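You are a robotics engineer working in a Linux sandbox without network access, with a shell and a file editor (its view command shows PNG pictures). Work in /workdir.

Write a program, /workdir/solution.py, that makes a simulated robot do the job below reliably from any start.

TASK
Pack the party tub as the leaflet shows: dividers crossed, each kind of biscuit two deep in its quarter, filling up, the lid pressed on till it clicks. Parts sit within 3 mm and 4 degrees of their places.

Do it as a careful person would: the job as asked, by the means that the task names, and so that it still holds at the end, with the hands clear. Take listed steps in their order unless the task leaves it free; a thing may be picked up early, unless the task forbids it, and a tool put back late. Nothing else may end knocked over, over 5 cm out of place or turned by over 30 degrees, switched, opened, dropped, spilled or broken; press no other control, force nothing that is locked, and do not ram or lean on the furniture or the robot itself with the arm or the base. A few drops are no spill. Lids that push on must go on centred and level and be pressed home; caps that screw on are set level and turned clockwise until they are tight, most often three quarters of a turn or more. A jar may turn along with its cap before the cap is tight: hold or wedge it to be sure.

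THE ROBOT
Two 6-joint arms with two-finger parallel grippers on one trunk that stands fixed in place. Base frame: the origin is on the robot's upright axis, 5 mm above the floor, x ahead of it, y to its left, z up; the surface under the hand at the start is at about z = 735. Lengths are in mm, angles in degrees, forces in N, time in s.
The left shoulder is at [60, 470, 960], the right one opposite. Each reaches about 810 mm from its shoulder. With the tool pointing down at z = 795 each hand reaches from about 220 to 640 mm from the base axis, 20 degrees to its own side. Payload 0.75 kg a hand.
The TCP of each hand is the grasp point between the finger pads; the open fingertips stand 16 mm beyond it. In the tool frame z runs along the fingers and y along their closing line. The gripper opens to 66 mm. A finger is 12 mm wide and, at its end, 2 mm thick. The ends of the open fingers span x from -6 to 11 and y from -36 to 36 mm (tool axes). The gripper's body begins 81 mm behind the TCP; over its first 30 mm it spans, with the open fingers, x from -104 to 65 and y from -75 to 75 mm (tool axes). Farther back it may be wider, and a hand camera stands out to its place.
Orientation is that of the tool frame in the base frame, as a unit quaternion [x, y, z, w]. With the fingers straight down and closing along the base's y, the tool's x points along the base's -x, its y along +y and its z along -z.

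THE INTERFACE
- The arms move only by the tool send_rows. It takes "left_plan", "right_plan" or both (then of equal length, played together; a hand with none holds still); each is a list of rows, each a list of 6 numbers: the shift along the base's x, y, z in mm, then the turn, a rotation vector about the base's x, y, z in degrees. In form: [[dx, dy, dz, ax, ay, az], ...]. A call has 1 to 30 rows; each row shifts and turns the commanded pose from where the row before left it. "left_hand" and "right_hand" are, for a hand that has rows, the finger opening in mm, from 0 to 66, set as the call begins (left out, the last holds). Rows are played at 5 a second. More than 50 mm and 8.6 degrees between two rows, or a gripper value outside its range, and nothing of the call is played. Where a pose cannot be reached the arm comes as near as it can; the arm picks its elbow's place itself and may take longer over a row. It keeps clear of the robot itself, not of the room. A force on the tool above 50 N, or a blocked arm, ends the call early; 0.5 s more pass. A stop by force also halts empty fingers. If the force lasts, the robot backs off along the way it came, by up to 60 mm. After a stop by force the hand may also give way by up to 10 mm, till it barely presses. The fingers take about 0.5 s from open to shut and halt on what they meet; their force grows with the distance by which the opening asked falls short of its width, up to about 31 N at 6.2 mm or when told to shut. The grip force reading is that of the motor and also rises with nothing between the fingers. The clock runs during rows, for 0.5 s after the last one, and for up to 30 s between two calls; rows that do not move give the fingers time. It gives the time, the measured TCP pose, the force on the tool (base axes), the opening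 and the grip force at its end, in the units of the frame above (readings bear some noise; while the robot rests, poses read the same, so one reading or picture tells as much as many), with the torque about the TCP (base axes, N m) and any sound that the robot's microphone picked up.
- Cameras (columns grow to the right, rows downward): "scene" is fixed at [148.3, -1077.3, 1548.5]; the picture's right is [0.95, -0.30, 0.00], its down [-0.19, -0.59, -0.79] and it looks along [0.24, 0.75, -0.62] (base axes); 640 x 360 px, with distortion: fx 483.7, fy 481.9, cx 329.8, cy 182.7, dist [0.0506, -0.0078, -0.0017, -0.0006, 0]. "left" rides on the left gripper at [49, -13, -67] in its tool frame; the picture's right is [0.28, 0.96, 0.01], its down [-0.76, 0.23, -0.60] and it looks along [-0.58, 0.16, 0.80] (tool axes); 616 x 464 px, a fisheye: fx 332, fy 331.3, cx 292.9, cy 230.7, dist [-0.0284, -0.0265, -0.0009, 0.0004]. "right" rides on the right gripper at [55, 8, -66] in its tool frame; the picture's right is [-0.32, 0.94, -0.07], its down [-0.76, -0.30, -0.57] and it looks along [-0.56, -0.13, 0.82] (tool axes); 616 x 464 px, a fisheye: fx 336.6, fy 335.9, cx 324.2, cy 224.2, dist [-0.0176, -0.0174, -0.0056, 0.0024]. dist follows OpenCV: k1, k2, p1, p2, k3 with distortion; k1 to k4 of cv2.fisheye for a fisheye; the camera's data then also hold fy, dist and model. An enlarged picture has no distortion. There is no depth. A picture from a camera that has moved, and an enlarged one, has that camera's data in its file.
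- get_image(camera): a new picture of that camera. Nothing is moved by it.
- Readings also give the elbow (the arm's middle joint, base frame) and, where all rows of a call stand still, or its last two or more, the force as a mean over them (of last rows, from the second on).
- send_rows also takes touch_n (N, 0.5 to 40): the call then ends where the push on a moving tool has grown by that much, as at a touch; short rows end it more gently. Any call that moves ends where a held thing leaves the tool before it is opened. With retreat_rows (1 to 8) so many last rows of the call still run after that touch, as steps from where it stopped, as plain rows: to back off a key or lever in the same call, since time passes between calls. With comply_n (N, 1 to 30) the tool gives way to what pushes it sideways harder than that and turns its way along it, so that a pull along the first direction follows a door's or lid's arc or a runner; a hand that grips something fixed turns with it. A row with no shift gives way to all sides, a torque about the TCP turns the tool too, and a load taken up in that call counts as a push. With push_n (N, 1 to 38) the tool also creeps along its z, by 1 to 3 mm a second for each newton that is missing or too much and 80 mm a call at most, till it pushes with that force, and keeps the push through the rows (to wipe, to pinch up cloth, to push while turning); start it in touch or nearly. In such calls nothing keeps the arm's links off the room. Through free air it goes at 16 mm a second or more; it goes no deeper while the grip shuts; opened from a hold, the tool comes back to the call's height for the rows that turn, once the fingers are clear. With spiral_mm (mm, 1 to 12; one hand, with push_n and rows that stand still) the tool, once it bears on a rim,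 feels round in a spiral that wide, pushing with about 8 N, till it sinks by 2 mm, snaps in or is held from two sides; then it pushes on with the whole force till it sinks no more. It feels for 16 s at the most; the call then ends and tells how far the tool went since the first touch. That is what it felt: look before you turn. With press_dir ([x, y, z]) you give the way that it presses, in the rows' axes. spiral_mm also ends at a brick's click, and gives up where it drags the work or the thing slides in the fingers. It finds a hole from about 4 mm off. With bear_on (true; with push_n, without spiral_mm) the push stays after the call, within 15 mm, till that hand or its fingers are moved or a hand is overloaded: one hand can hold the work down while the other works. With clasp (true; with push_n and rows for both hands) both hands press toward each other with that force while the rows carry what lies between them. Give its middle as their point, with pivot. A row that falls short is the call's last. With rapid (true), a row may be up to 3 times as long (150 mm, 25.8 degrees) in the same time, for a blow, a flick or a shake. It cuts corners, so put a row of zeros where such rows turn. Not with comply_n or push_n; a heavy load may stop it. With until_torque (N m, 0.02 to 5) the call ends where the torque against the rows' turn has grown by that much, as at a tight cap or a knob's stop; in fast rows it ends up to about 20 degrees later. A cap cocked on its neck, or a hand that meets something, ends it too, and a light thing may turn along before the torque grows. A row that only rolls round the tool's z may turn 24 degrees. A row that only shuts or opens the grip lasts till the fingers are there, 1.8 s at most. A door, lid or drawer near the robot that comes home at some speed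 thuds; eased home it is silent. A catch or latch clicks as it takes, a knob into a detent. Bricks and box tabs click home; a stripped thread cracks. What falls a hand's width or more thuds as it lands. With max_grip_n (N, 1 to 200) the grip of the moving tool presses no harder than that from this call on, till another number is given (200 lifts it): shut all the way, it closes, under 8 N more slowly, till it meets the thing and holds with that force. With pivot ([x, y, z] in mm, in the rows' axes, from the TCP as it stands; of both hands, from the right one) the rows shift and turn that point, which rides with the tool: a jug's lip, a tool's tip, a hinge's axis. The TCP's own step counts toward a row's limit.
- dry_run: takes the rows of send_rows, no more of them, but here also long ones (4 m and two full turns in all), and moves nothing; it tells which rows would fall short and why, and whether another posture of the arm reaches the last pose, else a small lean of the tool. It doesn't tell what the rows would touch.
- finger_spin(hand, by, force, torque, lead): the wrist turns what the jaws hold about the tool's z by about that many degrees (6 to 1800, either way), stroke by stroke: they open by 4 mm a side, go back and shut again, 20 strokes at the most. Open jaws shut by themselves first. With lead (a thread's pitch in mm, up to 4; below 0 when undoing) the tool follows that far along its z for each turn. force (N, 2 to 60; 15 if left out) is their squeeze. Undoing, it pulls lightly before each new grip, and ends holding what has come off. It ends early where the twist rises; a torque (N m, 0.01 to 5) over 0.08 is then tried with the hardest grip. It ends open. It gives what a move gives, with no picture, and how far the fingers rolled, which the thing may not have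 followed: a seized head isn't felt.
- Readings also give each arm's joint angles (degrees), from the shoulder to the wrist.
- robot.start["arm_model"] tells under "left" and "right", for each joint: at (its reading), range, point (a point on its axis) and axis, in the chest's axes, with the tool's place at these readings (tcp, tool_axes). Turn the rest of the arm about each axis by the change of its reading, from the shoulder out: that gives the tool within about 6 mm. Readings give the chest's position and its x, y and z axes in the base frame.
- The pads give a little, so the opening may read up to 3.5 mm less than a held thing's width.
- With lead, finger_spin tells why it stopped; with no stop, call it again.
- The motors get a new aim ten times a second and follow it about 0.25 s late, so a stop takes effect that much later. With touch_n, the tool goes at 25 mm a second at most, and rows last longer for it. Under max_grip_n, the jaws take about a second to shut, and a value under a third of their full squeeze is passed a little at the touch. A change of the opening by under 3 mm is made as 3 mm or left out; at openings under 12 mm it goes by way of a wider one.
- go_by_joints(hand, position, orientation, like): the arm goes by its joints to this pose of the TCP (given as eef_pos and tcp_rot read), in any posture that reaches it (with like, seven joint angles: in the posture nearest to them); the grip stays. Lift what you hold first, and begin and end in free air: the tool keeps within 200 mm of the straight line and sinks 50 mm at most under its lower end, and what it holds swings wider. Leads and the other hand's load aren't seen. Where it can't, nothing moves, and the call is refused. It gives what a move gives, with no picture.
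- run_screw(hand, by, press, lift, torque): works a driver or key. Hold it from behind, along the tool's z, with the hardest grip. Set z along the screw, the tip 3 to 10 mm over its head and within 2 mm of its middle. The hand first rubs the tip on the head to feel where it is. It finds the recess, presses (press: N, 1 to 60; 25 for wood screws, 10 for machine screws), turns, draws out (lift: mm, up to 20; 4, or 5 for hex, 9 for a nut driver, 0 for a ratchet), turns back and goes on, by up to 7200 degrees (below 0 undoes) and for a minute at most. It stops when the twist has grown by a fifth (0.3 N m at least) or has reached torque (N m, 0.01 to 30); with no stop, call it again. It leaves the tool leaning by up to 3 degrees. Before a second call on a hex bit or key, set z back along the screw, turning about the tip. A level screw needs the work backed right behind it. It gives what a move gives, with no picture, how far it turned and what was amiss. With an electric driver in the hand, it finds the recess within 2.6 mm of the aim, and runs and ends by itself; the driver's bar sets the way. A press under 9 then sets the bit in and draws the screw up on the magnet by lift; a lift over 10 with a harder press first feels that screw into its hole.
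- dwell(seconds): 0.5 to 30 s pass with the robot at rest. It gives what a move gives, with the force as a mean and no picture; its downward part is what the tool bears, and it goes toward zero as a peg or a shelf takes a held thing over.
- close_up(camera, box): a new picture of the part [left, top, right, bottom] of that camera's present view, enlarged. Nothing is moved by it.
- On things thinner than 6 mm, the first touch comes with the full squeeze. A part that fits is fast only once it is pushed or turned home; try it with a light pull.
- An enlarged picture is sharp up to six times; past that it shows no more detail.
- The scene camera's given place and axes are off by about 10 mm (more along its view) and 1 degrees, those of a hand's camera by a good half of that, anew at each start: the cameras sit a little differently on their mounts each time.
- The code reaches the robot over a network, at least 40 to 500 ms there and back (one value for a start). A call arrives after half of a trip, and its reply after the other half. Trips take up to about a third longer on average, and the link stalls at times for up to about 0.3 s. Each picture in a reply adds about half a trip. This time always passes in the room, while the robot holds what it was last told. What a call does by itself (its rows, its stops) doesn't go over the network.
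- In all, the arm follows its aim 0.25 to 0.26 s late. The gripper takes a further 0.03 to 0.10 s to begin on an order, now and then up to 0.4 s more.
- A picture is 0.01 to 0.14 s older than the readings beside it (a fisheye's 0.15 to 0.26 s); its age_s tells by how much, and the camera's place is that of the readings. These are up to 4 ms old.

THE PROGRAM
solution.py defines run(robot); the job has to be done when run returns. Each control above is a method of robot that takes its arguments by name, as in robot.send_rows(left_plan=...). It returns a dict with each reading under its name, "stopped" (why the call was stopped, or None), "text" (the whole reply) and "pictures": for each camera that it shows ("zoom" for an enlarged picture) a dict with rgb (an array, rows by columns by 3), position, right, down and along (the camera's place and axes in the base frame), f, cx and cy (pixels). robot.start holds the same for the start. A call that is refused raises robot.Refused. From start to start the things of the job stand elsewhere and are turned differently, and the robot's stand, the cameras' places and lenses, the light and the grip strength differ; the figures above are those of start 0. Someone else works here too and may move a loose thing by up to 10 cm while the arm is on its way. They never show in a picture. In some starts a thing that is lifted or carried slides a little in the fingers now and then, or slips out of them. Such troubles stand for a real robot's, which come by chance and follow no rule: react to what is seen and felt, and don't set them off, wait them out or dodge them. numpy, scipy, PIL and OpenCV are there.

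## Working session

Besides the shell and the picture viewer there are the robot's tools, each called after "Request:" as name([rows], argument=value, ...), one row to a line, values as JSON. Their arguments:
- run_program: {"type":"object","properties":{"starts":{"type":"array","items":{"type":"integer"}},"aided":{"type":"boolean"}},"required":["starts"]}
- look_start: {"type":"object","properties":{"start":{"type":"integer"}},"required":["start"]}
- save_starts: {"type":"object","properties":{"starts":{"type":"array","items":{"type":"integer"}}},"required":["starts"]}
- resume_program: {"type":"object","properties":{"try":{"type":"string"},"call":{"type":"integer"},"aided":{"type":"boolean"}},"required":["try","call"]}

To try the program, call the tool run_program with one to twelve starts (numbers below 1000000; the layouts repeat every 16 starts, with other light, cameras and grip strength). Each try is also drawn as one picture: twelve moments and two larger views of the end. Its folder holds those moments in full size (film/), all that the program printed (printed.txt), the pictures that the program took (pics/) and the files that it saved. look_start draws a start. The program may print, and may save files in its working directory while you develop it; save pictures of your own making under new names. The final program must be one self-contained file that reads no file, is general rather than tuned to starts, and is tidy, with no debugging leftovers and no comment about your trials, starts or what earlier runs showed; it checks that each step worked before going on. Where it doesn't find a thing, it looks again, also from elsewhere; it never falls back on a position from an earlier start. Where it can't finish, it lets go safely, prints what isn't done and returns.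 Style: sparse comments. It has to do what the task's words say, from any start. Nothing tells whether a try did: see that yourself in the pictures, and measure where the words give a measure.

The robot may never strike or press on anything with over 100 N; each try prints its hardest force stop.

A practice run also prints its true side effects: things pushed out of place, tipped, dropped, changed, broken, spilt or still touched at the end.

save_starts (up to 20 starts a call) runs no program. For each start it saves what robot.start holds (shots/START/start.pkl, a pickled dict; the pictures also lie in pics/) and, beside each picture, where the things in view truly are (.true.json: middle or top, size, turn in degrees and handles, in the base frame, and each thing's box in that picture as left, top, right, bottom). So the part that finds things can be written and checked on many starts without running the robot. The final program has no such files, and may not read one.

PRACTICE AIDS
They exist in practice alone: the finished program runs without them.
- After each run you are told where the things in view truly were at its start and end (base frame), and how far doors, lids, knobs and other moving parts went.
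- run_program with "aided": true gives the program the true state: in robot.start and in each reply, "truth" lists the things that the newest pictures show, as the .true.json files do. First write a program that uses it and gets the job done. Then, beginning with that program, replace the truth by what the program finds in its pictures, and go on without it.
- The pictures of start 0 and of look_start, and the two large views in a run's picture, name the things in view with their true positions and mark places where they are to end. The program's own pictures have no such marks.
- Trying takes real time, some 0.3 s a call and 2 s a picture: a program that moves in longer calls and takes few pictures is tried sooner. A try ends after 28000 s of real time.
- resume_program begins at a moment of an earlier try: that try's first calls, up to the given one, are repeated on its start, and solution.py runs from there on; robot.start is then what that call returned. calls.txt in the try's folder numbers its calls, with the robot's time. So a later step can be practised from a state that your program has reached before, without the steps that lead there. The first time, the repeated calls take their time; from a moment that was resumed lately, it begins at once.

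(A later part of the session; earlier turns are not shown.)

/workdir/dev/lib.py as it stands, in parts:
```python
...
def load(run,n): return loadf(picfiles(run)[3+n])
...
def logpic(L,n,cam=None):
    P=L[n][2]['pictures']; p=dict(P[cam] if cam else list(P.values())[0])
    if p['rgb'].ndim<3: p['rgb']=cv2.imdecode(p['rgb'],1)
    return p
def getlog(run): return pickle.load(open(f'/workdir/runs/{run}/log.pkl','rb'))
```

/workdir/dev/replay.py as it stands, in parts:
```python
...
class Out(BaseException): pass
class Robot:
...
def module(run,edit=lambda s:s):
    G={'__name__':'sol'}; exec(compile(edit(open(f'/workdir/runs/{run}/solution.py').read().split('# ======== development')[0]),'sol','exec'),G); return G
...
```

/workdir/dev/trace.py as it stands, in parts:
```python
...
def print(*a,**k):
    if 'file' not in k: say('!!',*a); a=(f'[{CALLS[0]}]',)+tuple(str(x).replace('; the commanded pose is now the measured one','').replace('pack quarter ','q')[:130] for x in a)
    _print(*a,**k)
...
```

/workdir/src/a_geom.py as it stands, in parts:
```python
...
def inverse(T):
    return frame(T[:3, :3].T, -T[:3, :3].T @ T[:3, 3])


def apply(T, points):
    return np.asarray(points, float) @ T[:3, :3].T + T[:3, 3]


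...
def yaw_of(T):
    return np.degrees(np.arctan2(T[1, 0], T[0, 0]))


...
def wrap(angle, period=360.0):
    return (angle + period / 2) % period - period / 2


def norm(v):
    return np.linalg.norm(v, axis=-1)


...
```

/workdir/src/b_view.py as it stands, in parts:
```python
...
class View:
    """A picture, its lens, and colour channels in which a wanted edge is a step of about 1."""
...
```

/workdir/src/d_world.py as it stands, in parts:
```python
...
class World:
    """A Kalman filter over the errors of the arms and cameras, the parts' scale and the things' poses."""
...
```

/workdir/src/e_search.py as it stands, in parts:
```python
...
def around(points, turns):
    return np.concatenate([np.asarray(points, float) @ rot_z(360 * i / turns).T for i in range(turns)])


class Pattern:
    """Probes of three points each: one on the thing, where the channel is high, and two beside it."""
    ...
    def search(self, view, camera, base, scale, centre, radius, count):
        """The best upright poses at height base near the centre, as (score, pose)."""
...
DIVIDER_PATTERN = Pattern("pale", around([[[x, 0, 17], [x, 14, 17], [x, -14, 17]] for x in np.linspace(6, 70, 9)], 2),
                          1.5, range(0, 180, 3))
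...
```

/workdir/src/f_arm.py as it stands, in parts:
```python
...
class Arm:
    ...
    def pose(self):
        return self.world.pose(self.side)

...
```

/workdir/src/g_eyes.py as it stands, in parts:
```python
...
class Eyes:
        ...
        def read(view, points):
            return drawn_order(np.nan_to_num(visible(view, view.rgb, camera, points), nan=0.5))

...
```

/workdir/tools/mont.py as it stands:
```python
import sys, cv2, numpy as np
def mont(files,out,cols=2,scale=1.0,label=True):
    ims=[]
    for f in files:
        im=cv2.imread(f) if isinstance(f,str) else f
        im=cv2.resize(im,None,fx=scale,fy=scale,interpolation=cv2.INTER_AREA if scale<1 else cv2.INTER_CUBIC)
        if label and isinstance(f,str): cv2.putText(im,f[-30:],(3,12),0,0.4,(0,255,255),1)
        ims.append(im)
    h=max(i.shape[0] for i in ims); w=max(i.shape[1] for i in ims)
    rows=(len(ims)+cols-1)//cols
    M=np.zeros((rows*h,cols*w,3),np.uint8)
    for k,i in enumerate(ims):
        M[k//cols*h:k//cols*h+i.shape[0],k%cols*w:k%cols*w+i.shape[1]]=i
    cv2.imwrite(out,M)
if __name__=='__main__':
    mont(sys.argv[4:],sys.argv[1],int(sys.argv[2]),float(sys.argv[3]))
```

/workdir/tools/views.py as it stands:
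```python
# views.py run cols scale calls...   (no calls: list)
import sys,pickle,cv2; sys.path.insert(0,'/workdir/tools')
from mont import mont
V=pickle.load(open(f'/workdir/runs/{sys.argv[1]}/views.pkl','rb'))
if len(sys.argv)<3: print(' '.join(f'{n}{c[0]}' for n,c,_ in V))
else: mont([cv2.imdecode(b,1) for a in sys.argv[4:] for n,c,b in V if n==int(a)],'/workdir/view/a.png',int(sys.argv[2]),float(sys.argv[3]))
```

Request:
run_program(starts=[0,3,4,5,6,7], aided=true)

```text
start 0: the program ran to its end; ended at 825 s after 428 calls; force stops 0; side effects: none; picture: runs/017_start0/film.png
truly, at the start (base frame, mm): party tub middle [383.0, -60.0, 757.0], turned -98.0 degrees; tub divider middle [326.0, -404.0, 759.0], turned -174.0 degrees; tub divider middle [347.0, -438.0, 759.0], turned -175.0 degrees; pandan biscuit middle [371.0, 67.0, 744.0], turned 18.0 degrees; pandan biscuit middle [302.0, 269.0, 744.0], turned -10.0 degrees; chocolate biscuit middle [391.0, 127.0, 744.0], turned 37.0 degrees; chocolate biscuit middle [326.0, 204.0, 744.0], turned -118.0 degrees; strawberry biscuit middle [306.0, 137.0, 744.0], turned 66.0 degrees; strawberry biscuit middle [378.0, 229.0, 744.0], turned 40.0 degrees; butter biscuit middle [385.0, 293.0, 744.0], turned 77.0 degrees; butter biscuit middle [313.0, 83.0, 744.0], turned -99.0 degrees; tub lid middle [305.0, -270.0, 758.0], turned -165.0 degrees; biscuit tray middle [346.0, 184.0, 739.0], turned -87.0 degrees; lower bearing block middle [356.0, 378.0, 743.0], turned -107.0 degrees; middle bearing block middle [486.0, 348.0, 754.0], turned -96.0 degrees; lower bearing block middle [441.0, 391.0, 743.0], turned -52.0 degrees
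truly, at the end (base frame, mm): party tub middle [387.0, -58.0, 757.0], turned -98.0 degrees; tub divider middle [386.0, -58.0, 755.0], turned -98.0 degrees; tub divider middle [386.0, -58.0, 755.0], turned 172.0 degrees; pandan biscuit middle [429.0, -27.0, 756.0], turned 76.0 degrees; chocolate biscuit middle [418.0, -100.0, 744.0], turned 109.0 degrees; chocolate biscuit middle [418.0, -99.0, 756.0], turned 163.0 degrees; strawberry biscuit middle [346.0, -90.0, 744.0], turned -162.0 degrees; strawberry biscuit middle [345.0, -90.0, 756.0], turned 158.0 degrees; butter biscuit middle [354.0, -17.0, 756.0], turned 33.0 degrees; tub lid middle [394.0, -52.0, 788.0], turned -98.0 degrees; lid board middle [319.0, -338.0, 744.0], turned -84.0 degrees; middle bearing block middle [484.0, 471.0, 754.0], turned -62.0 degrees; upper bearing block middle [546.0, 498.0, 752.0], turned -101.0 degrees; upper bearing block middle [543.0, 326.0, 752.0], turned -40.0 degrees; biscuit tray middle [346.0, 185.0, 739.0], turned -87.0 degrees; dough chute middle [623.0, 504.0, 750.0], turned -78.0 degrees
[180] q3, layer 1: the chocolate biscuit 2 lies 2.4 mm from its place

start 3: the program ran to its end; ended at 201 s after 108 calls; force stops 0; side effects: tub divider is still touched; picture: runs/017_start3/film.png
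truly, at the start (base frame, mm): party tub middle [486.0, -114.0, 769.0], turned -84.0 degrees; tub divider middle [628.0, -431.0, 771.0], turned -163.0 degrees; tub divider middle [663.0, -467.0, 771.0], turned -136.0 degrees; chocolate biscuit middle [433.0, 33.0, 757.0], turned 94.0 degrees; chocolate biscuit middle [332.0, 154.0, 757.0], turned -49.0 degrees; pandan biscuit middle [431.0, 150.0, 757.0], turned 166.0 degrees; pandan biscuit middle [410.0, 84.0, 757.0], turned -93.0 degrees; strawberry biscuit middle [399.0, 249.0, 757.0], turned -66.0 degrees; strawberry biscuit middle [347.0, 101.0, 757.0], turned -86.0 degrees; butter biscuit middle [334.0, 217.0, 757.0], turned 6.0 degrees; butter biscuit middle [341.0, 6.0, 757.0], turned -169.0 degrees; tub lid middle [577.0, -302.0, 770.0], turned -21.0 degrees; biscuit tray middle [382.0, 133.0, 752.0], turned -84.0 degrees; lower bearing block middle [508.0, 288.0, 757.0], turned -56.0 degrees; lower bearing block middle [461.0, 365.0, 757.0], turned -35.0 degrees; middle bearing block middle [620.0, 282.0, 769.0], turned -16.0 degrees
truly, at the end (base frame, mm): party tub middle [489.0, -109.0, 769.0], turned -84.0 degrees; tub divider middle [488.0, -109.0, 767.0], turned -84.0 degrees; tub divider middle [337.0, -470.0, 963.0], turned -180.0 degrees; chocolate biscuit middle [433.0, 33.0, 757.0], turned 94.0 degrees; chocolate biscuit middle [332.0, 154.0, 757.0], turned -49.0 degrees; pandan biscuit middle [431.0, 150.0, 757.0], turned 166.0 degrees; pandan biscuit middle [410.0, 84.0, 757.0], turned -93.0 degrees; strawberry biscuit middle [399.0, 249.0, 757.0], turned -66.0 degrees; strawberry biscuit middle [347.0, 101.0, 757.0], turned -86.0 degrees; butter biscuit middle [334.0, 217.0, 757.0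], turned 6.0 degrees; butter biscuit middle [341.0, 6.0, 757.0], turned -169.0 degrees; tub lid middle [578.0, -303.0, 770.0], turned -21.0 degrees; lower bearing block middle [461.0, 365.0, 757.0], turned -35.0 degrees; middle bearing block middle [528.0, 437.0, 769.0], turned -78.0 degrees; lower bearing block middle [508.0, 288.0, 757.0], turned -56.0 degrees; handwheel roller middle [397.0, 759.0, 785.0], turned -66.0 degrees
[74] fit the upper divider: the upper divider stuck on its way down
[87] fit the upper divider: the upper divider stuck on its way down
[95] fit the upper divider: the upper divider stuck on its way down
[105] fit the upper divider: the upper divider stuck on its way down
[107] Not done: fit the upper divider; q1, layer 1; q2, layer 1; q3, layer 1; q4, layer 1; q1, layer 2; q2, layer 2; q3, layer 2; q4, layer 2; set

start 4: the program ran to its end; ended at 1029 s after 517 calls; force stops 0; side effects: none; picture: runs/017_start4/film.png
truly, at the start (base frame, mm): party tub middle [422.0, -43.0, 761.0], turned -99.0 degrees; tub divider middle [411.0, -379.0, 763.0], turned -166.0 degrees; tub divider middle [423.0, -417.0, 763.0], turned -168.0 degrees; chocolate biscuit middle [423.0, 273.0, 749.0], turned -60.0 degrees; chocolate biscuit middle [352.0, 113.0, 749.0], turned -87.0 degrees; pandan biscuit middle [360.0, 262.0, 749.0], turned -174.0 degrees; pandan biscuit middle [435.0, 133.0, 749.0], turned -25.0 degrees; strawberry biscuit middle [354.0, 178.0, 749.0], turned 18.0 degrees; strawberry biscuit middle [459.0, 323.0, 749.0], turned 61.0 degrees; butter biscuit middle [426.0, 186.0, 749.0], turned 48.0 degrees; butter biscuit middle [365.0, 317.0, 749.0], turned -104.0 degrees; tub lid middle [388.0, -271.0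, 762.0], turned 23.0 degrees; lower bearing block middle [475.0, 448.0, 748.0], turned -47.0 degrees; lower bearing block middle [543.0, 363.0, 748.0], turned -88.0 degrees; middle bearing block middle [569.0, 430.0, 760.0], turned -115.0 degrees; middle bearing block middle [597.0, 328.0, 760.0], turned -55.0 degrees
truly, at the end (base frame, mm): party tub middle [422.0, -41.0, 761.0], turned -100.0 degrees; tub divider middle [422.0, -42.0, 759.0], turned 80.0 degrees; tub divider middle [422.0, -41.0, 759.0], turned 170.0 degrees; chocolate biscuit middle [467.0, -9.0, 760.0], turned -41.0 degrees; chocolate biscuit middle [465.0, -9.0, 748.0], turned -13.0 degrees; pandan biscuit middle [453.0, -84.0, 760.0], turned 175.0 degrees; pandan biscuit middle [452.0, -85.0, 748.0], turned -36.0 degrees; strawberry biscuit middle [378.0, -71.0, 748.0], turned -9.0 degrees; strawberry biscuit middle [379.0, -71.0, 760.0], turned 19.0 degrees; butter biscuit middle [392.0, 2.0, 748.0], turned -43.0 degrees; butter biscuit middle [392.0, 4.0, 760.0], turned 16.0 degrees; tub lid middle [422.0, -41.0, 793.0], turned 80.0 degrees; lower bearing block middle [475.0, 448.0, 748.0], turned -47.0 degrees; lid board middle [394.0, -315.0, 748.0], turned -76.0 degrees; middle bearing block middle [569.0, 430.0, 760.0], turned -115.0 degrees; lower bearing block middle [543.0, 363.0, 748.0], turned -88.0 degrees
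[104] q1, layer 1: the butter biscuit 1 lies 2.6 mm from its place
[218] q4, layer 1: the chocolate biscuit 5 lies 2.5 mm from its place
[374] q4, layer 2: the chocolate biscuit 6 lies 2.6 mm from its place
[454] set the lid on: the lid could not be lined up with the tub

start 5: the program ran to its end; ended at 129 s after 76 calls; force stops 0; side effects: tub divider is still touched; picture: runs/017_start5/film.png
truly, at the start (base frame, mm): party tub middle [420.0, -34.0, 763.0], turned -67.0 degrees; tub divider middle [434.0, -371.0, 764.0], turned -173.0 degrees; tub divider middle [434.0, -406.0, 764.0], turned -167.0 degrees; pandan biscuit middle [316.0, 181.0, 750.0], turned -135.0 degrees; pandan biscuit middle [292.0, 311.0, 750.0], turned 0.0 degrees; chocolate biscuit middle [249.0, 150.0, 750.0], turned -97.0 degrees; chocolate biscuit middle [319.0, 115.0, 750.0], turned -175.0 degrees; strawberry biscuit middle [233.0, 303.0, 750.0], turned -80.0 degrees; strawberry biscuit middle [309.0, 250.0, 750.0], turned -175.0 degrees; butter biscuit middle [263.0, 99.0, 750.0], turned 115.0 degrees; butter biscuit middle [247.0, 220.0, 750.0], turned 111.0 degrees; tub lid middle [439.0, -258.0, 763.0], turned -80.0 degrees; biscuit tray middle [281.0, 198.0, 746.0], turned -82.0 degrees; middle bearing block middle [471.0, 316.0, 762.0], turned -137.0 degrees; lower bearing block middle [395.0, 375.0, 750.0], turned -31.0 degrees; lid board middle [427.0, -306.0, 750.0], turned -83.0 degrees
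truly, at the end (base frame, mm): party tub middle [424.0, -26.0, 763.0], turned -67.0 degrees; tub divider middle [299.0, -467.0, 956.0], turned -180.0 degrees; tub divider middle [434.0, -407.0, 764.0], turned -167.0 degrees; pandan biscuit middle [316.0, 181.0, 750.0], turned -135.0 degrees; pandan biscuit middle [292.0, 311.0, 750.0], turned 0.0 degrees; chocolate biscuit middle [249.0, 150.0, 750.0], turned -97.0 degrees; chocolate biscuit middle [319.0, 115.0, 750.0], turned -175.0 degrees; strawberry biscuit middle [233.0, 303.0, 750.0], turned -80.0 degrees; strawberry biscuit middle [309.0, 250.0, 750.0], turned -175.0 degrees; butter biscuit middle [263.0, 99.0, 750.0], turned 115.0 degrees; butter biscuit middle [247.0, 220.0, 750.0], turned 111.0 degrees; tub lid middle [439.0, -259.0, 763.0], turned -80.0 degrees; lower bearing block middle [404.0, 459.0, 750.0], turned -81.0 degrees; lower bearing block middle [395.0, 375.0, 750.0], turned -31.0 degrees; middle bearing block middle [477.0, 454.0, 762.0], turned -78.0 degrees; lid board middle [427.0, -306.0, 750.0], turned -83.0 degrees
[46] fit the lower divider: the lower divider stuck on its way down
[57] fit the lower divider: the lower divider stuck on its way down
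[65] fit the lower divider: the lower divider stuck on its way down
[73] fit the lower divider: the lower divider stuck on its way down
[75] Not done: fit the lower divider; fit the upper divider; q1, layer 1; q2, layer 1; q3, layer 1; q4, layer 1; q1, layer 2; q2, layer 2; q3, la

start 6: the program ran to its end; ended at 175 s after 98 calls; force stops 0; side effects: none; picture: runs/017_start6/film.png
truly, at the start (base frame, mm): party tub middle [327.0, -246.0, 772.0], turned -103.0 degrees; tub divider middle [329.0, -576.0, 773.0], turned 175.0 degrees; tub divider middle [314.0, -642.0, 773.0], turned 176.0 degrees; chocolate biscuit middle [385.0, -40.0, 759.0], turned 8.0 degrees; chocolate biscuit middle [453.0, 95.0, 759.0], turned 71.0 degrees; pandan biscuit middle [350.0, 49.0, 759.0], turned 5.0 degrees; pandan biscuit middle [337.0, -5.0, 759.0], turned 95.0 degrees; strawberry biscuit middle [439.0, 16.0, 759.0], turned -44.0 degrees; strawberry biscuit middle [360.0, -95.0, 759.0], turned -62.0 degrees; butter biscuit middle [309.0, -81.0, 759.0], turned 61.0 degrees; butter biscuit middle [385.0, 108.0, 759.0], turned 94.0 degrees; tub lid middle [354.0, -449.0, 772.0], turned -92.0 degrees; biscuit tray middle [378.0, 11.0, 754.0], turned -108.0 degrees; lower bearing block middle [553.0, 123.0, 758.0], turned -103.0 degrees; lower bearing block middle [535.0, 175.0, 758.0], turned -96.0 degrees; middle bearing block middle [615.0, 88.0, 768.0], turned -107.0 degrees
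truly, at the end (base frame, mm): party tub middle [326.0, -246.0, 772.0], turned -103.0 degrees; tub divider middle [327.0, -246.0, 769.0], turned -103.0 degrees; tub divider middle [314.0, -642.0, 773.0], turned 176.0 degrees; chocolate biscuit middle [385.0, -40.0, 759.0], turned 8.0 degrees; chocolate biscuit middle [453.0, 95.0, 759.0], turned 71.0 degrees; pandan biscuit middle [350.0, 49.0, 759.0], turned 5.0 degrees; pandan biscuit middle [337.0, -5.0, 759.0], turned 95.0 degrees; strawberry biscuit middle [439.0, 16.0, 759.0], turned -44.0 degrees; strawberry biscuit middle [360.0, -95.0, 759.0], turned -62.0 degrees; butter biscuit middle [309.0, -81.0, 759.0], turned 61.0 degrees; butter biscuit middle [385.0, 108.0, 759.0], turned 94.0 degrees; tub lid middle [354.0, -449.0, 772.0], turned -92.0 degrees; lid board middle [335.0, -509.0, 759.0], turned -95.0 degrees; handwheel roller middle [633.0, 602.0, 783.0], turned -78.0 degrees; party tub leaflet middle [671.0, -335.0, 882.0], turned -98.0 degrees; lower bearing block middle [535.0, 175.0, 758.0], turned -96.0 degrees
[27] fit the lower divider: the lower divider has moved
[67] fit the upper divider: the upper divider was not found
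[77] fit the upper divider: the upper divider was not found
[87] fit the upper divider: the upper divider was not found
[97] fit the upper divider: the upper divider was not found
[97] Not done: fit the upper divider; q1, layer 1; q2, layer 1; q3, layer 1; q4, layer 1; q1, layer 2; q2, layer 2; q3, layer 2; q4, layer 2; set

start 7: the program ran to its end; ended at 883 s after 542 calls; force stops 0; side effects: none; picture: runs/017_start7/film.png
truly, at the start (base frame, mm): party tub middle [374.0, -251.0, 769.0], turned -99.0 degrees; tub divider middle [292.0, -584.0, 770.0], turned 180.0 degrees; tub divider middle [301.0, -615.0, 770.0], turned 172.0 degrees; pandan biscuit middle [314.0, 183.0, 756.0], turned -94.0 degrees; pandan biscuit middle [366.0, 27.0, 756.0], turned 0.0 degrees; chocolate biscuit middle [302.0, -23.0, 756.0], turned 72.0 degrees; chocolate biscuit middle [304.0, 127.0, 756.0], turned 37.0 degrees; strawberry biscuit middle [302.0, 36.0, 756.0], turned 152.0 degrees; strawberry biscuit middle [379.0, -41.0, 756.0], turned -111.0 degrees; butter biscuit middle [363.0, 202.0, 756.0], turned 7.0 degrees; butter biscuit middle [388.0, 87.0, 756.0], turned 157.0 degrees; tub lid middle [292.0, -463.0, 769.0], turned -161.0 degrees; biscuit tray middle [335.0, 72.0, 752.0], turned -90.0 degrees; lower bearing block middle [410.0, 283.0, 756.0], turned -80.0 degrees; lower bearing block middle [484.0, 176.0, 756.0], turned -102.0 degrees; middle bearing block middle [543.0, 129.0, 768.0], turned -116.0 degrees
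truly, at the end (base frame, mm): party tub middle [373.0, -252.0, 769.0], turned -99.0 degrees; tub divider middle [373.0, -252.0, 767.0], turned -99.0 degrees; tub divider middle [373.0, -252.0, 767.0], turned 171.0 degrees; pandan biscuit middle [414.0, -222.0, 768.0], turned -144.0 degrees; pandan biscuit middle [416.0, -222.0, 756.0], turned -59.0 degrees; chocolate biscuit middle [403.0, -294.0, 768.0], turned -31.0 degrees; strawberry biscuit middle [331.0, -284.0, 768.0], turned 77.0 degrees; butter biscuit middle [342.0, -211.0, 768.0], turned 74.0 degrees; butter biscuit middle [342.0, -212.0, 756.0], turned -132.0 degrees; tub lid middle [373.0, -252.0, 799.0], turned -99.0 degrees; lid board middle [292.0, -519.0, 756.0], turned -90.0 degrees; lower bearing block middle [410.0, 283.0, 756.0], turned -80.0 degrees; middle bearing block middle [538.0, 289.0, 768.0], turned -59.0 degrees; upper bearing block middle [552.0, 232.0, 767.0], turned -51.0 degrees; lower bearing block middle [484.0, 176.0, 756.0], turned -102.0 degrees; dough chute middle [653.0, 253.0, 765.0], turned -66.0 degrees
[274] q4, layer 2: the pandan biscuit 7 has moved
[391] set the lid on: the lid could not be lined up with the tub
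[452] set the lid on: the tub is no longer to be seen
```

```bash
cd /workdir && cat > tools/tr.sh <<'E'
#!/bin/bash
# tr.sh run from to [pattern]
awk -F'[][]' -v a=$2 -v b=$3 '$2>=a && $2<=b' /workdir/runs/$1/trace.txt | grep -v "trial n" | grep -E "${4:-.}" | sed -E 's/ +/ /g; s/change in (right|left) frame//; s/ biscuit//g; s/surprise/s/; s/share //' | awk '/ accept /{sub(/^\[[0-9]+\] accept [^:]*:/,""); printf " =>%s", $0; next} {printf "\n%s", $0} END{print ""}' | cut -c1-${W:-190}
E
chmod +x tools/tr.sh; tools/tr.sh 017_start5 28 57; tools/tr.sh 017_start3 60 87
```

```text
[28] go right calls 1 err [-0.4 -0.6 0.4 0.2 -0.2 0.1] F [4.08, 0.21, 5.4]
[29] fit right lower divider n19/26 0.73 s 1.4 =>  [ 1.6 -1.8 -0.3 0.1 0.3 -0.1] k 0.936
[30] go right calls 1 err [-0.7 -0.2 -0.1 -0.1 0.2 0.2] F [4.37, 0.9, 5.63]
[31] go right calls 1 err [-0.1 0.1 0.3 -0.0 0.2 0.1] F [3.95, 1.32, 5.25]
[32] fit right lower divider n17/26 0.65 s 1.5 =>  [ 0.9 0.1 0.1 -0.1 0.0 -0.0] k 0.935
[32] close_on lower divider tips in thing [22.7 -0.1 19.2] pitch 0
[33] grip (0, 200) {} -> 1.8 21.5
[34] fit right lower divider n10/12 0.83 s 1.1 =>  [-0.6 -0.4 -0.3 -0.1 0.3 0.0] k 0.936
[35] == hover right
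[39] go right calls 3 err [ 0.5 0.3 -0.9 0.1 -0.1 0.0] F [11.54, 14.07, 0.8]
[40] fit right lower divider n10/12 0.83 s 1.2 =>  [-0.1 -0.0 -0.1 0.2 0.1 0.1] k 0.936
[40] fit right tub n26/28 0.93 s 1.1 =>  [-0.7 -1.5 0.0 -0.0 0.1 -0.3] k 0.937
[41] go right calls 1 err [-0.6 -0.3 1.8 -0.1 -0.0 0.1] F [-14.49, -17.8, 1.12]
[45] go right calls 4 err [ 0.3 1.3 2.7 0.3 -0.2 0.0] F [-3.97, -4.95, 5.88]
[46] !! fit the lower divider: the lower divider stuck on its way down
[46] == recover
[47] grip (0,) {} -> 1.8 21.4
[48] == fit_divider lower divider
[48] == hover right
[49] go right calls 1 err [ 0.3 -1.0 -2.2 -0.1 0.1 -0.0] F [13.43, 16.51, 0.75]
[50] fit right lower divider n4/12 0.33 s 1.2
[50] fit right tub n23/26 0.88 s 3.3 =>  [-2.5 -2.4 -0.1 0.0 0.0 -0.3] k 0.938
[52] go right calls 2 err [-0.1 -0.6 -2.0 -0.1 0.2 -0.1] F [-18.8, -24.86, -0.9]
[53] fit right lower divider n4/12 0.33 s 1.0
[53] fit right tub n23/26 0.88 s 0.9 =>  [-0.2 0.2 0.1 -0.1 0.1 -0.0] k 0.938
[55] go right calls 2 err [-0.6 -0.1 -2.0 -0.3 0.1 0.1] F [7.6, 8.78, -4.93]
[56] go right calls 1 err [ 0.4 -0.2 -1.8 -0.1 0.1 -0.0] F [-0.8, -0.62, 4.36]
[57] !! fit the lower divider: the lower divider stuck on its way down
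[57] == recover

[60] go right calls 1 err [-0.3 0.5 1.0 0.1 0.2 0.0] F [-9.79, 0.41, -5.3]
[60] close_on upper divider tips in thing [-21.9 0.6 19.8] pitch 5
[61] grip (0, 200) {} -> 1.7 19.8
[62] fit right upper divider n8/8 1.00 s 1.6 =>  [-0.0 -1.4 -0.1 0.4 -0.0 0.3] k 0.935
[63] == hover right
[69] go right calls 5 err [ 0.7 1.0 2.0 0.2 -0.2 0.0] F [9.48, 9.01, 2.13]
[70] fit right upper divider n5/8 0.62 s 1.5
[70] fit right tub n29/32 0.91 s 0.6 =>  [ 0.6 -0.1 -0.5 -0.1 -0.1 -0.1] k 0.935
[70] fit right lower divider n29/40 0.72 s 3.3 =>  [-1.7 0.2 1.0 0.8 0.0 -0.3] k 0.934
[71] go right calls 1 err [-0.3 0.5 -0.8 0.2 0.1 -0.1] F [-11.39, -10.88, 2.07]
[72] go right calls 1 err [ 1.0 0.7 1.1 0.1 -0.2 -0.1] F [4.05, 3.52, 5.89]
[74] !! fit the upper divider: the upper divider stuck on its way down
[74] == recover
[75] grip (0,) {} -> 1.7 20.5
[76] == fit_divider upper divider
[76] == hover right
[79] go right calls 3 err [-0.3 -1.0 -2.4 -0.3 0.3 0.1] F [2.19, 0.94, -6.87]
[80] fit right upper divider n6/8 0.75 s 2.9 =>  [-0.1 -0.0 -0.1 -0.5 0.1 0.6] k 0.935
[80] fit right tub n26/30 0.87 s 2.6 =>  [-1.5 0.7 -0.5 -0.1 -0.2 0.6] k 0.935
[80] fit right lower divider n32/39 0.82 s 2.6 =>  [-1.2 -0.2 0.3 0.2 0.2 -0.1] k 0.934
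[81] go right calls 1 err [-0.3 -0.3 -2.1 -0.3 0.1 0.0] F [-14.94, -14.62, -0.29]
[82] fit right upper divider n6/8 0.75 s 2.0 =>  [-0.1 0.0 -0.1 -0.1 0.0 0.2] k 0.935
[82] fit right tub n28/31 0.90 s 0.9 =>  [ 0.3 -0.1 -0.1 0.0 -0.0 0.1] k 0.935
[82] fit right lower divider n31/40 0.78 s 1.3 =>  [-0.2 -0.2 0.2 -0.0 -0.0 -0.0] k 0.935
[84] go right calls 2 err [ 0.6 0.0 1.3 0.0 -0.1 -0.1] F [16.34, 14.89, -2.69]
[85] go right calls 1 err [-0.4 0.3 0.5 0.1 0.1 -0.0] F [4.24, 3.94, 4.89]
[87] !! fit the upper divider: the upper divider stuck on its way down
[87] == recover
```

```bash
cd /workdir && python3 tools/views.py 017_start5 2 1 40 53 && cp view/a.png view/b.png && python3 tools/views.py 017_start3 2 1 70 82 && python3 -c "
import cv2,numpy as np
cv2.imwrite('view/a.png',np.vstack([cv2.imread('view/b.png'),cv2.imread('view/a.png')]))"; cat > /tmp/a.py <<'E'
import sys; sys.path.insert(0,'/workdir/dev')
from lib import *
for run,ns in (('017_start5',(40,50,53,60,68)),('017_start3',(70,80,82))):
    L=getlog(run)
    for n in ns:
        T=L[n][2].get('truth') or []
        print(n,[(t['name'][:7],t['centre'],t['yaw'],t['tilt']) for t in T if t['name'] in('party tub','tub divider')])
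E
python3 /tmp/a.py
```

```text
40 [('party t', [420.0, -34.0, 763.0], -67.0, 0), ('tub div', [419.0, -34.0, 816.0], -68.0, 0), ('tub div', [434.0, -407.0, 764.0], -167.0, 180)]
50 [('party t', [421.0, -31.0, 763.0], -67.0, 0), ('tub div', [419.0, -32.0, 812.0], -67.0, 10), ('tub div', [434.0, -407.0, 764.0], -167.0, 180)]
53 [('party t', [421.0, -31.0, 763.0], -67.0, 0), ('tub div', [420.0, -29.0, 812.0], -67.0, 10), ('tub div', [434.0, -407.0, 764.0], -167.0, 180)]
60 [('party t', [421.0, -30.0, 763.0], -67.0, 0), ('tub div', [419.0, -29.0, 808.0], -67.0, 12), ('tub div', [434.0, -407.0, 764.0], -167.0, 180)]
68 [('party t', [421.0, -30.0, 763.0], -67.0, 0), ('tub div', [420.0, -27.0, 812.0], -67.0, 14), ('tub div', [434.0, -407.0, 764.0], -167.0, 180)]
70 [('party t', [486.0, -114.0, 769.0], -84.0, 0), ('tub div', [486.0, -114.0, 767.0], -84.0, 0), ('tub div', [486.0, -112.0, 826.0], -173.0, 179)]
80 [('party t', [488.0, -113.0, 769.0], -84.0, 0), ('tub div', [488.0, -114.0, 767.0], -84.0, 0), ('tub div', [486.0, -113.0, 823.0], -173.0, 175)]
82 [('party t', [488.0, -113.0, 769.0], -84.0, 0), ('tub div', [488.0, -114.0, 767.0], -84.0, 0), ('tub div', [489.0, -112.0, 824.0], -173.0, 175)]
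```

View /workdir/view/a.png

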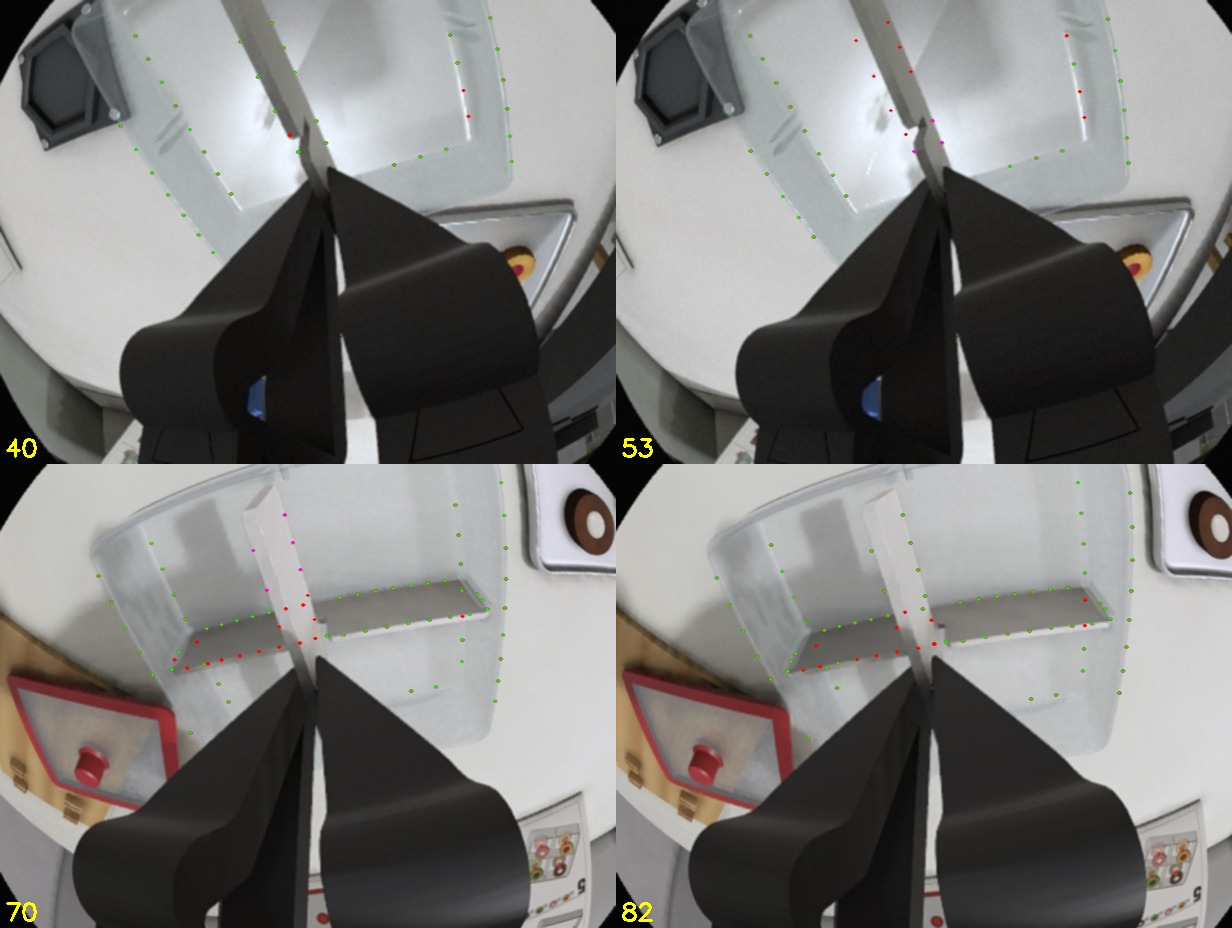

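```bash
cd /workdir && cat > /tmp/a.py <<'E'
import sys; sys.path.insert(0,'/workdir/dev')
from replay import *
for run,lo,hi in (('017_start5',36,47),('017_start3',36,75),('017_start0',30,80),('017_start4',30,80),('017_start6',30,60),('017_start7',30,80)):
    G=module(run); R=Robot(run); G['print']=lambda *a:None; s0=G['Arm'].send; print(run)
    def send(s,rows,*a,**k):
        r=s0(s,rows,*a,**k)
        if R.n>hi: raise Out()
        if s.held and R.n>=lo:
            T=s.world.pose(s.held,'tub'); yaw=G['yaw_of'](T); B=G['frame'](G['rot_z'](90*round(yaw/90)),[0,0,3.1]); d=G['difference'](G['inverse'](B)@T,np.eye(4))
            if d[2]<52 and abs(d[:2]).max()<20: print('  ',R.n,s.held[:2],len(rows),d,*((np.array(r['right_force']),f"w{np.linalg.norm(G['wrist_of']('right',s.pose)):.0f}") if run[-1] in '53' else ()))
        return r
    G['Arm'].send=send
    try: G['run'](R)
    except Out as e: pass
E
python3 /tmp/a.py
```

```text
017_start5
   41 lo 4 [-0.1  0.6 50.8  0.0  0.1  0.1] [-16.4 -19.7   0.6] w579
   42 lo 7 [ 1.4 -1.3 40.7 -0.4 -0.2  0.2] [ 3.6  4.7  5.0] w579
   43 lo 3 [ 1.3 -0.9 40.7 -0.3 -0.2  0.0] [-10.9 -11.9   4.4] w579
   44 lo 3 [ 1.3 -0.9 40.6 -0.3 -0.2  0.0] [-7.8 -8.8  5.2] w579
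   45 lo 3 [ 1.3 -0.9 40.6 -0.3 -0.2  0.0] [-5.1 -6.5  6.1] w579
   46 lo 8 [ 0.7 -3.6 30.9 -0.5 -0.4 -0.1] [  4.8   5.7  10.7] w579
   47 lo 4 [ 0.8 -3.6 30.8 -0.5 -0.4 -0.1] [  5.3   5.6  10.9] w579
017_start3
   42 lo 5 [ 0.5 -0.9 49.8 -0.2 -0.1  0.1] [ 4.5  5.0  5.1] w564
   43 lo 6 [ 0.1 -0.4 37.6 -0.1 -0.0  0.0] [ 5.2  4.0  4.2] w562
   44 lo 7 [ 0.2 -0.4 24.3 -0.2 -0.0  0.0] [ 5.3  5.1  5.1] w560
   45 lo 7 [-0.3  0.7  9.7 -0.0  0.0 -0.1] [ 4.0  4.0  4.4] w559
   46 lo 6 [ 0.0  0.1  0.6  0.2  0.2  0.1] [-17.6 -15.2   2.7] w560
   71 up 5 [-0.3  0.6 48.1  0.2  0.1 -0.1] [-10.8 -10.8   2.3] w533
   72 up 6 [ 1.2  0.7 39.1  0.1 -0.2 -0.1] [ 3.7  3.9  5.0] w532
   73 up 8 [ 2.7  1.1 28.4  0.2 -0.7  0.1] [ 2.2  2.3  8.2] w531
   74 up 9 [ 4.4  3.5 22.3  0.7 -1.2  0.3] [-0.1 -0.5 16.2] w530
   75 up 4 [ 4.4  3.5 22.4  0.7 -1.2  0.2] [  3.8   3.6  16.2] w530
017_start0
   43 lo 5 [ 0.1 -1.4 49.1 -0.2  0.0 -0.1]
   44 lo 3 [ 1.1 -0.3 49.5  0.1 -0.2  0.2]
   45 lo 6 [ 1.3 -1.4 40.9 -0.2 -0.1 -0.0]
   46 lo 3 [-0.1 -0.8 38.8 -0.1 -0.0 -0.0]
   47 lo 7 [-0.0  0.4 22.5  0.1 -0.3 -0.0]
   48 lo 7 [ 1.8 -0.8 11.5 -0.1 -0.6  0.0]
   49 lo 6 [ 0.3 -0.6  1.4 -0.3 -0.1  0.2]
   72 up 5 [ 0.7  0.5 47.1 -0.1 -0.2  0.0]
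   73 up 6 [ 1.0  1.2 41.0  0.0 -0.1  0.0]
   74 up 3 [ 0.4  0.8 39.3  0.0 -0.1  0.1]
   75 up 8 [-0.4 -0.4 23.4  0.2 -0.0  0.2]
   76 up 7 [-0.5 -0.6  9.1  0.0  0.1 -0.2]
   77 up 5 [-0.1 -0.1  1.8 -0.0  0.1 -0.1]
017_start4
   40 lo 5 [ 1.0 -1.8 46.4 -0.0 -0.3  0.1]
   42 lo 7 [-0.9  0.7 38.9  0.2  0.2 -0.0]
   43 lo 7 [ 0.9 -0.2 23.3 -0.0 -0.2 -0.1]
   44 lo 7 [ 0.5  0.0  9.8 -0.0 -0.3 -0.1]
   45 lo 6 [ 0.9 -0.3  0.5 -0.0 -0.3 -0.1]
   73 up 5 [ 0.1  0.9 48.6 -0.0  0.0 -0.1]
   74 up 6 [-0.7 -0.1 37.4 -0.0  0.0 -0.1]
   75 up 7 [-0.7  0.0 23.5 -0.1  0.0 -0.0]
   76 up 7 [-0.6 -0.9  9.8 -0.0 -0.1 -0.0]
   77 up 6 [ 0.2  0.3  1.8  0.1 -0.2 -0.0]
017_start6
   48 lo 5 [-0.8  0.9 49.9  0.1  0.2 -0.1]
   49 lo 3 [ 0.8  0.0 48.9  0.0 -0.1  0.2]
   50 lo 6 [  0.5   0.5  39.0   0.2   0.0   0.0]
   51 lo 7 [-0.4  0.1 24.3 -0.0  0.0 -0.1]
   52 lo 7 [-0.3 -1.0 11.0 -0.2  0.1  0.2]
   53 lo 6 [-0.3 -0.2  0.9  0.1  0.2  0.1]
017_start7
   40 lo 5 [ 0.8  0.0 49.0 -0.0 -0.1  0.1]
   41 lo 6 [-0.9  0.9 38.1  0.3  0.2 -0.0]
   42 lo 7 [ 0.0  0.5 25.1 -0.1 -0.1 -0.1]
   43 lo 8 [-0.1  0.9 10.1  0.2  0.2 -0.0]
   44 lo 6 [ 0.2  0.4  0.7  0.1  0.1  0.2]
   68 up 4 [-1.3 -1.8 51.2 -0.1  0.2 -0.1]
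   69 up 3 [-1.2 -1.0 49.4 -0.1  0.3 -0.0]
   70 up 3 [-0.7 -0.5 49.5 -0.0  0.2 -0.0]
   71 up 6 [-0.0  0.4 38.7 -0.0  0.2  0.1]
   72 up 7 [  0.4   0.7  23.2   0.0   0.0   0.2]
   73 up 7 [ 0.2  0.3  9.2 -0.1  0.1  0.0]
   74 up 5 [-0.7 -0.4  2.0 -0.2  0.2  0.1]
```

```bash
cd /workdir && tools/tr.sh 017_start6 20 36 "slot|ident|fit r|!!"; tools/tr.sh 017_start6 57 67 "slot|ident|fit r|!!"; python3 tools/views.py 017_start6 | cut -c1-200; python3 tools/views.py 017_start6 3 0.6 22 24 27 59 61 63; python3 - <<'E'
import sys; sys.path.insert(0,'/workdir/dev')
from lib import *
M=[]
for f in glob.glob('/workdir/shots/*/start.pkl'):
    w=World(pickle.load(open(f,'rb'))); M.append(w.pose('right camera','right')[:3,3])
M=np.array(M); print(M.min(0),M.max(0),np.sort(M[:,1]).round(0))
E
```

```text
[25] slot_scores -> {1: ((2.4384923), (5.0)), -1: ((0.3714313), (9.0))}
[25] identify_dividers -> ['lower divider']
[27] fit right lower divider n21/28 0.75 s 7.7
[27] !! fit the lower divider: the lower divider has moved
[32] slot_scores -> {1: ((2.4479992), (-6.5)), -1: ((0.33003244), (-10.0))}
[32] identify_dividers -> []
[34] slot_scores -> {1: ((2.9588087), (5.5)), -1: ((0.60620886), (2.5))}
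[34] identify_dividers -> ['lower divider']
[36] fit right lower divider n23/26 0.88 s 2.4

[57] fit right tub n57/61 0.93 s 0.9
[57] fit right lower divider n34/36 0.94 s 4.1
[67] !! fit the upper divider: the upper divider was not found
0s 0r 0l 3r 5r 7r 9r 11l 13l 15l 18r 20r 21r 23r 25r 27r 30r 32r 34r 36r 39r 41r 47r 57r 59r 61r 63r 65r 67r 69r 71r 73r 75r 77r 79r 81r 83r 85r 87r 89r 91r 93r 95r 97r
[ 42.59   5.95 -67.53] [ 56.73  19.61 -60.26] [  6.00   7.00   8.00   8.00  10.00  11.00  11.00  11.00  11.00  12.00  12.00  13.00  13.00  13.00  14.00  14.00  14.00  14.00  15.00  15.00  16.00  16.00  16.00  16.00  17.00  17.00  17.00  17.00
  17.00  17.00  17.00  18.00  18.00  19.00  19.00  20.00]
```

View /workdir/view/a.png

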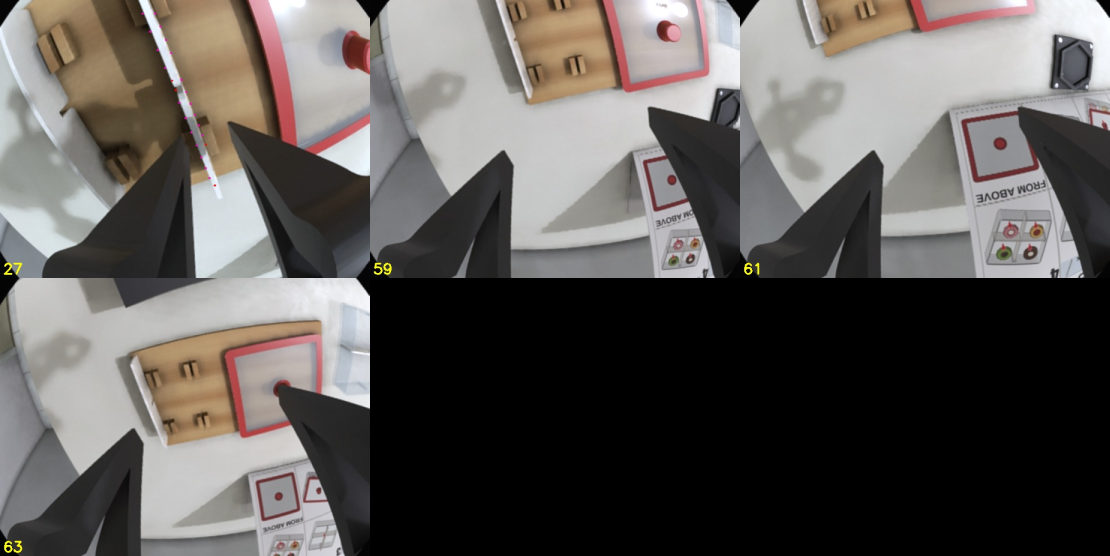

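```bash
cd /workdir && cat > /tmp/a.py <<'E'
import sys,re; sys.path.insert(0,'/workdir/dev')
from lib import *
ims=[]
for run in sorted(glob.glob('runs/01[47]_*')):
    L=getlog(run[5:]); t=open(run+'/trace.txt').read(); seen=set()
    for m in re.finditer(r'hover right\n.*\n\[(\d+)\]\s+fit right (\w+) divider n(\d+/\d+)',t):
        if m[2] in seen: continue
        seen.add(m[2]); im=np.ascontiguousarray(logpic(L,int(m[1]))['rgb'][0:230,170:370,::-1]); cv2.putText(im,f'{run[7]}/{run[-1]} {m[3]}',(3,222),0,.55,(0,255,255),1); ims.append(im)
while len(ims)%6: ims.append(0*ims[0])
cv2.imwrite('view/a.png',np.vstack([np.hstack(ims[i:i+6]) for i in range(0,len(ims),6)]))
E
python3 /tmp/a.py
```

```text
(no output)
```

View /workdir/view/a.png

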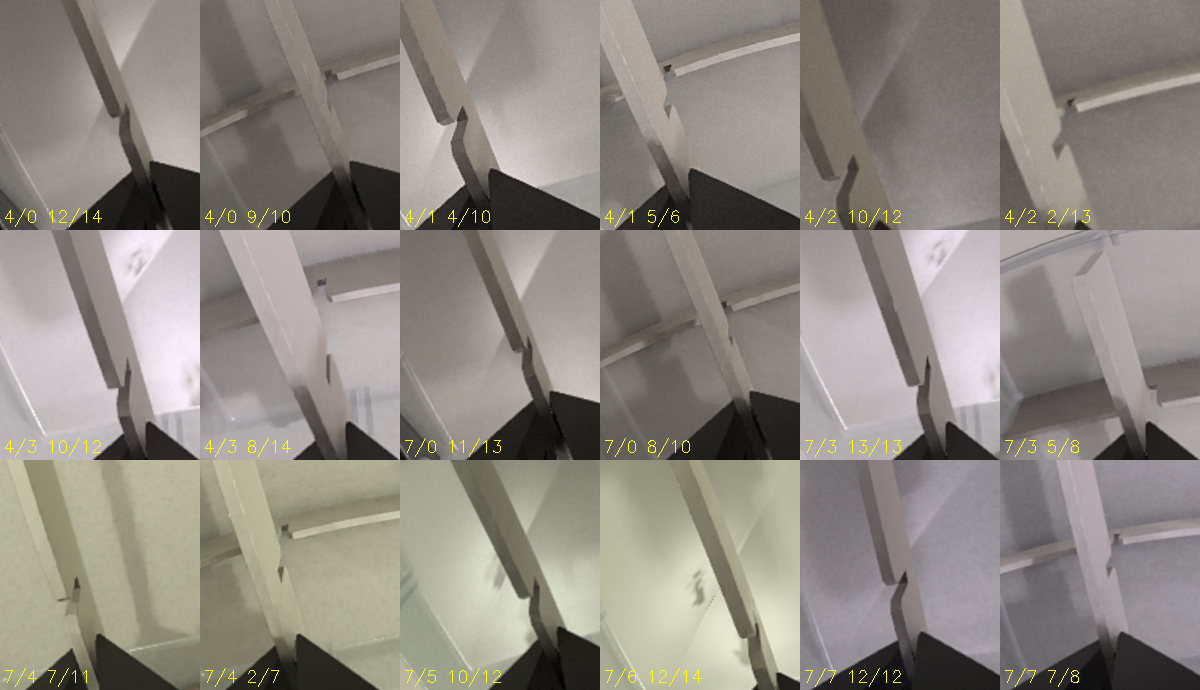

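```bash
cd /workdir && cat > dev/dump_lines.py <<'E'
import sys; sys.path.insert(0,'/workdir/dev')
from replay import *
for run in sys.argv[1:]:
    G=module(run); R=Robot(run); G['print']=lambda *a:None; d0=G['Eyes'].divider_lines; out=[]; p0=G['Job'].pack_biscuit
    def dl(s,view,centre,radius):
        out.append((run,R.n,s.world.pose(view.camera),s.world.pose('table')[2,3],s.world.scale,centre,radius,R.L[R.n][2].get('truth'))); return d0(s,view,centre,radius)
    def stop(*a): raise Out()
    G['Eyes'].divider_lines=dl; G['Job'].pack_biscuit=stop
    try: G['run'](R)
    except Out: pass
    pickle.dump(out[:14],open(f'/tmp/dl_{run}.pkl','wb'))
E
export OMP_NUM_THREADS=1 OPENBLAS_NUM_THREADS=1; (python3 dev/dump_lines.py 014_start{0,1,2,3} 017_start7 & python3 dev/dump_lines.py 017_start{4,5,6}; wait)
cat > /tmp/a.py <<'E'
import sys,re; sys.path.insert(0,'/workdir/dev')
from lib import *
TOP=Pattern("light", around([[[x, 0, 34], [x, 4, 34], [x, -4, 34]] for x in np.linspace(6, 70, 9)], 2), 1.0, np.arange(0, 180, 1.5))
for f in sorted(glob.glob('/tmp/dl_*.pkl')):
    D=pickle.load(open(f,'rb')); L=getlog(D[0][0])
    for run,n,C,z,k,centre,radius,T in D:
        if radius<150: continue
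        v=View(logpic(L,n),'right'); tr=[t for t in T or [] if t['name']=='tub divider' and norm(np.array(t['centre'][:2])-centre[:2])<190]; s=f'{run[-1]} {n} [{len(tr)}]'
        v.channels['light']=np.log(v.channels['light'])/0.2
        for P in (DIVIDER_PATTERN,TOP):
            res=[]; lines=[]
            for sc,X in P.search(v,C,z+8*k,k,centre,radius,14):
                if all(abs(apply(inverse(o),X[:3,3])[1])>14 for o in lines):
                    lines.append(X); ok=any(abs(apply(inverse(X),t['centre'])[1])<14 and abs(wrap(yaw_of(X)-t['yaw'],180))<8 for t in tr); res.append(f"{sc:.2f}{'*' if ok else ''}")
            s+=' | '+' '.join(res[:4])
        print(s)
E
python3 /tmp/a.py
```

```text
0 23 [2] | 1.00* 0.95* | 1.00* 0.91*
0 52 [1] | 0.95* 0.27 0.22 | 0.78* 0.32 0.25 0.22
1 23 [2] | 1.00* 0.95* | 1.00* 0.99* 0.80
1 55 [1] | 0.95* 0.23 0.22 | 0.99* 0.79
2 23 [2] | 1.00* 0.90* | 1.00* 1.00*
2 56 [1] | 1.00* 0.24 | 1.00* 0.29
3 23 [2] | 0.92* 0.97* | 0.94* 0.98*
3 51 [1] | 0.92* 0.21 0.19 | 0.98* 0.39 0.34
4 24 [2] | 1.00* 1.00* | 0.99* 1.00*
4 51 [1] | 1.00* 0.33 0.30 | 0.91* 0.25
5 25 [2] | 1.00* 0.85* | 1.00* 0.86*
6 23 [2] | 0.83* 0.27* | 0.90* 0.83*
6 30 [2] | 1.00* 0.35* 0.31 | 1.00* 0.98*
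6 59 [1] | 0.29* 0.18 0.17 0.15 | 0.95* 0.34 0.26
6 61 [0] | 0.34 0.11 0.11 | 0.43 0.58 0.44 0.24
6 63 [1] | 0.30* 0.19 0.18 0.19 | 0.99* 0.34 0.25
6 65 [0] | 0.48 0.32 0.29 0.21 | 0.84 0.69 0.45
6 67 [0] | 0.40 0.25 0.19 0.17 | 0.39 0.38 0.33 0.27
6 69 [1] | 0.29* 0.19 0.17 0.12 | 0.94* 0.32 0.25 0.26
6 71 [0] | 0.34 | 0.42 0.44 0.43
6 73 [1] | 0.31* 0.19 0.18 0.15 | 0.96* 0.28 0.27
6 75 [0] | 0.47 0.34 0.28 0.23 | 0.88 0.64 0.40
7 23 [2] | 1.00* 0.97* | 1.00* 1.00*
7 50 [1] | 0.98* 0.21 0.18 | 0.99* 0.46
```

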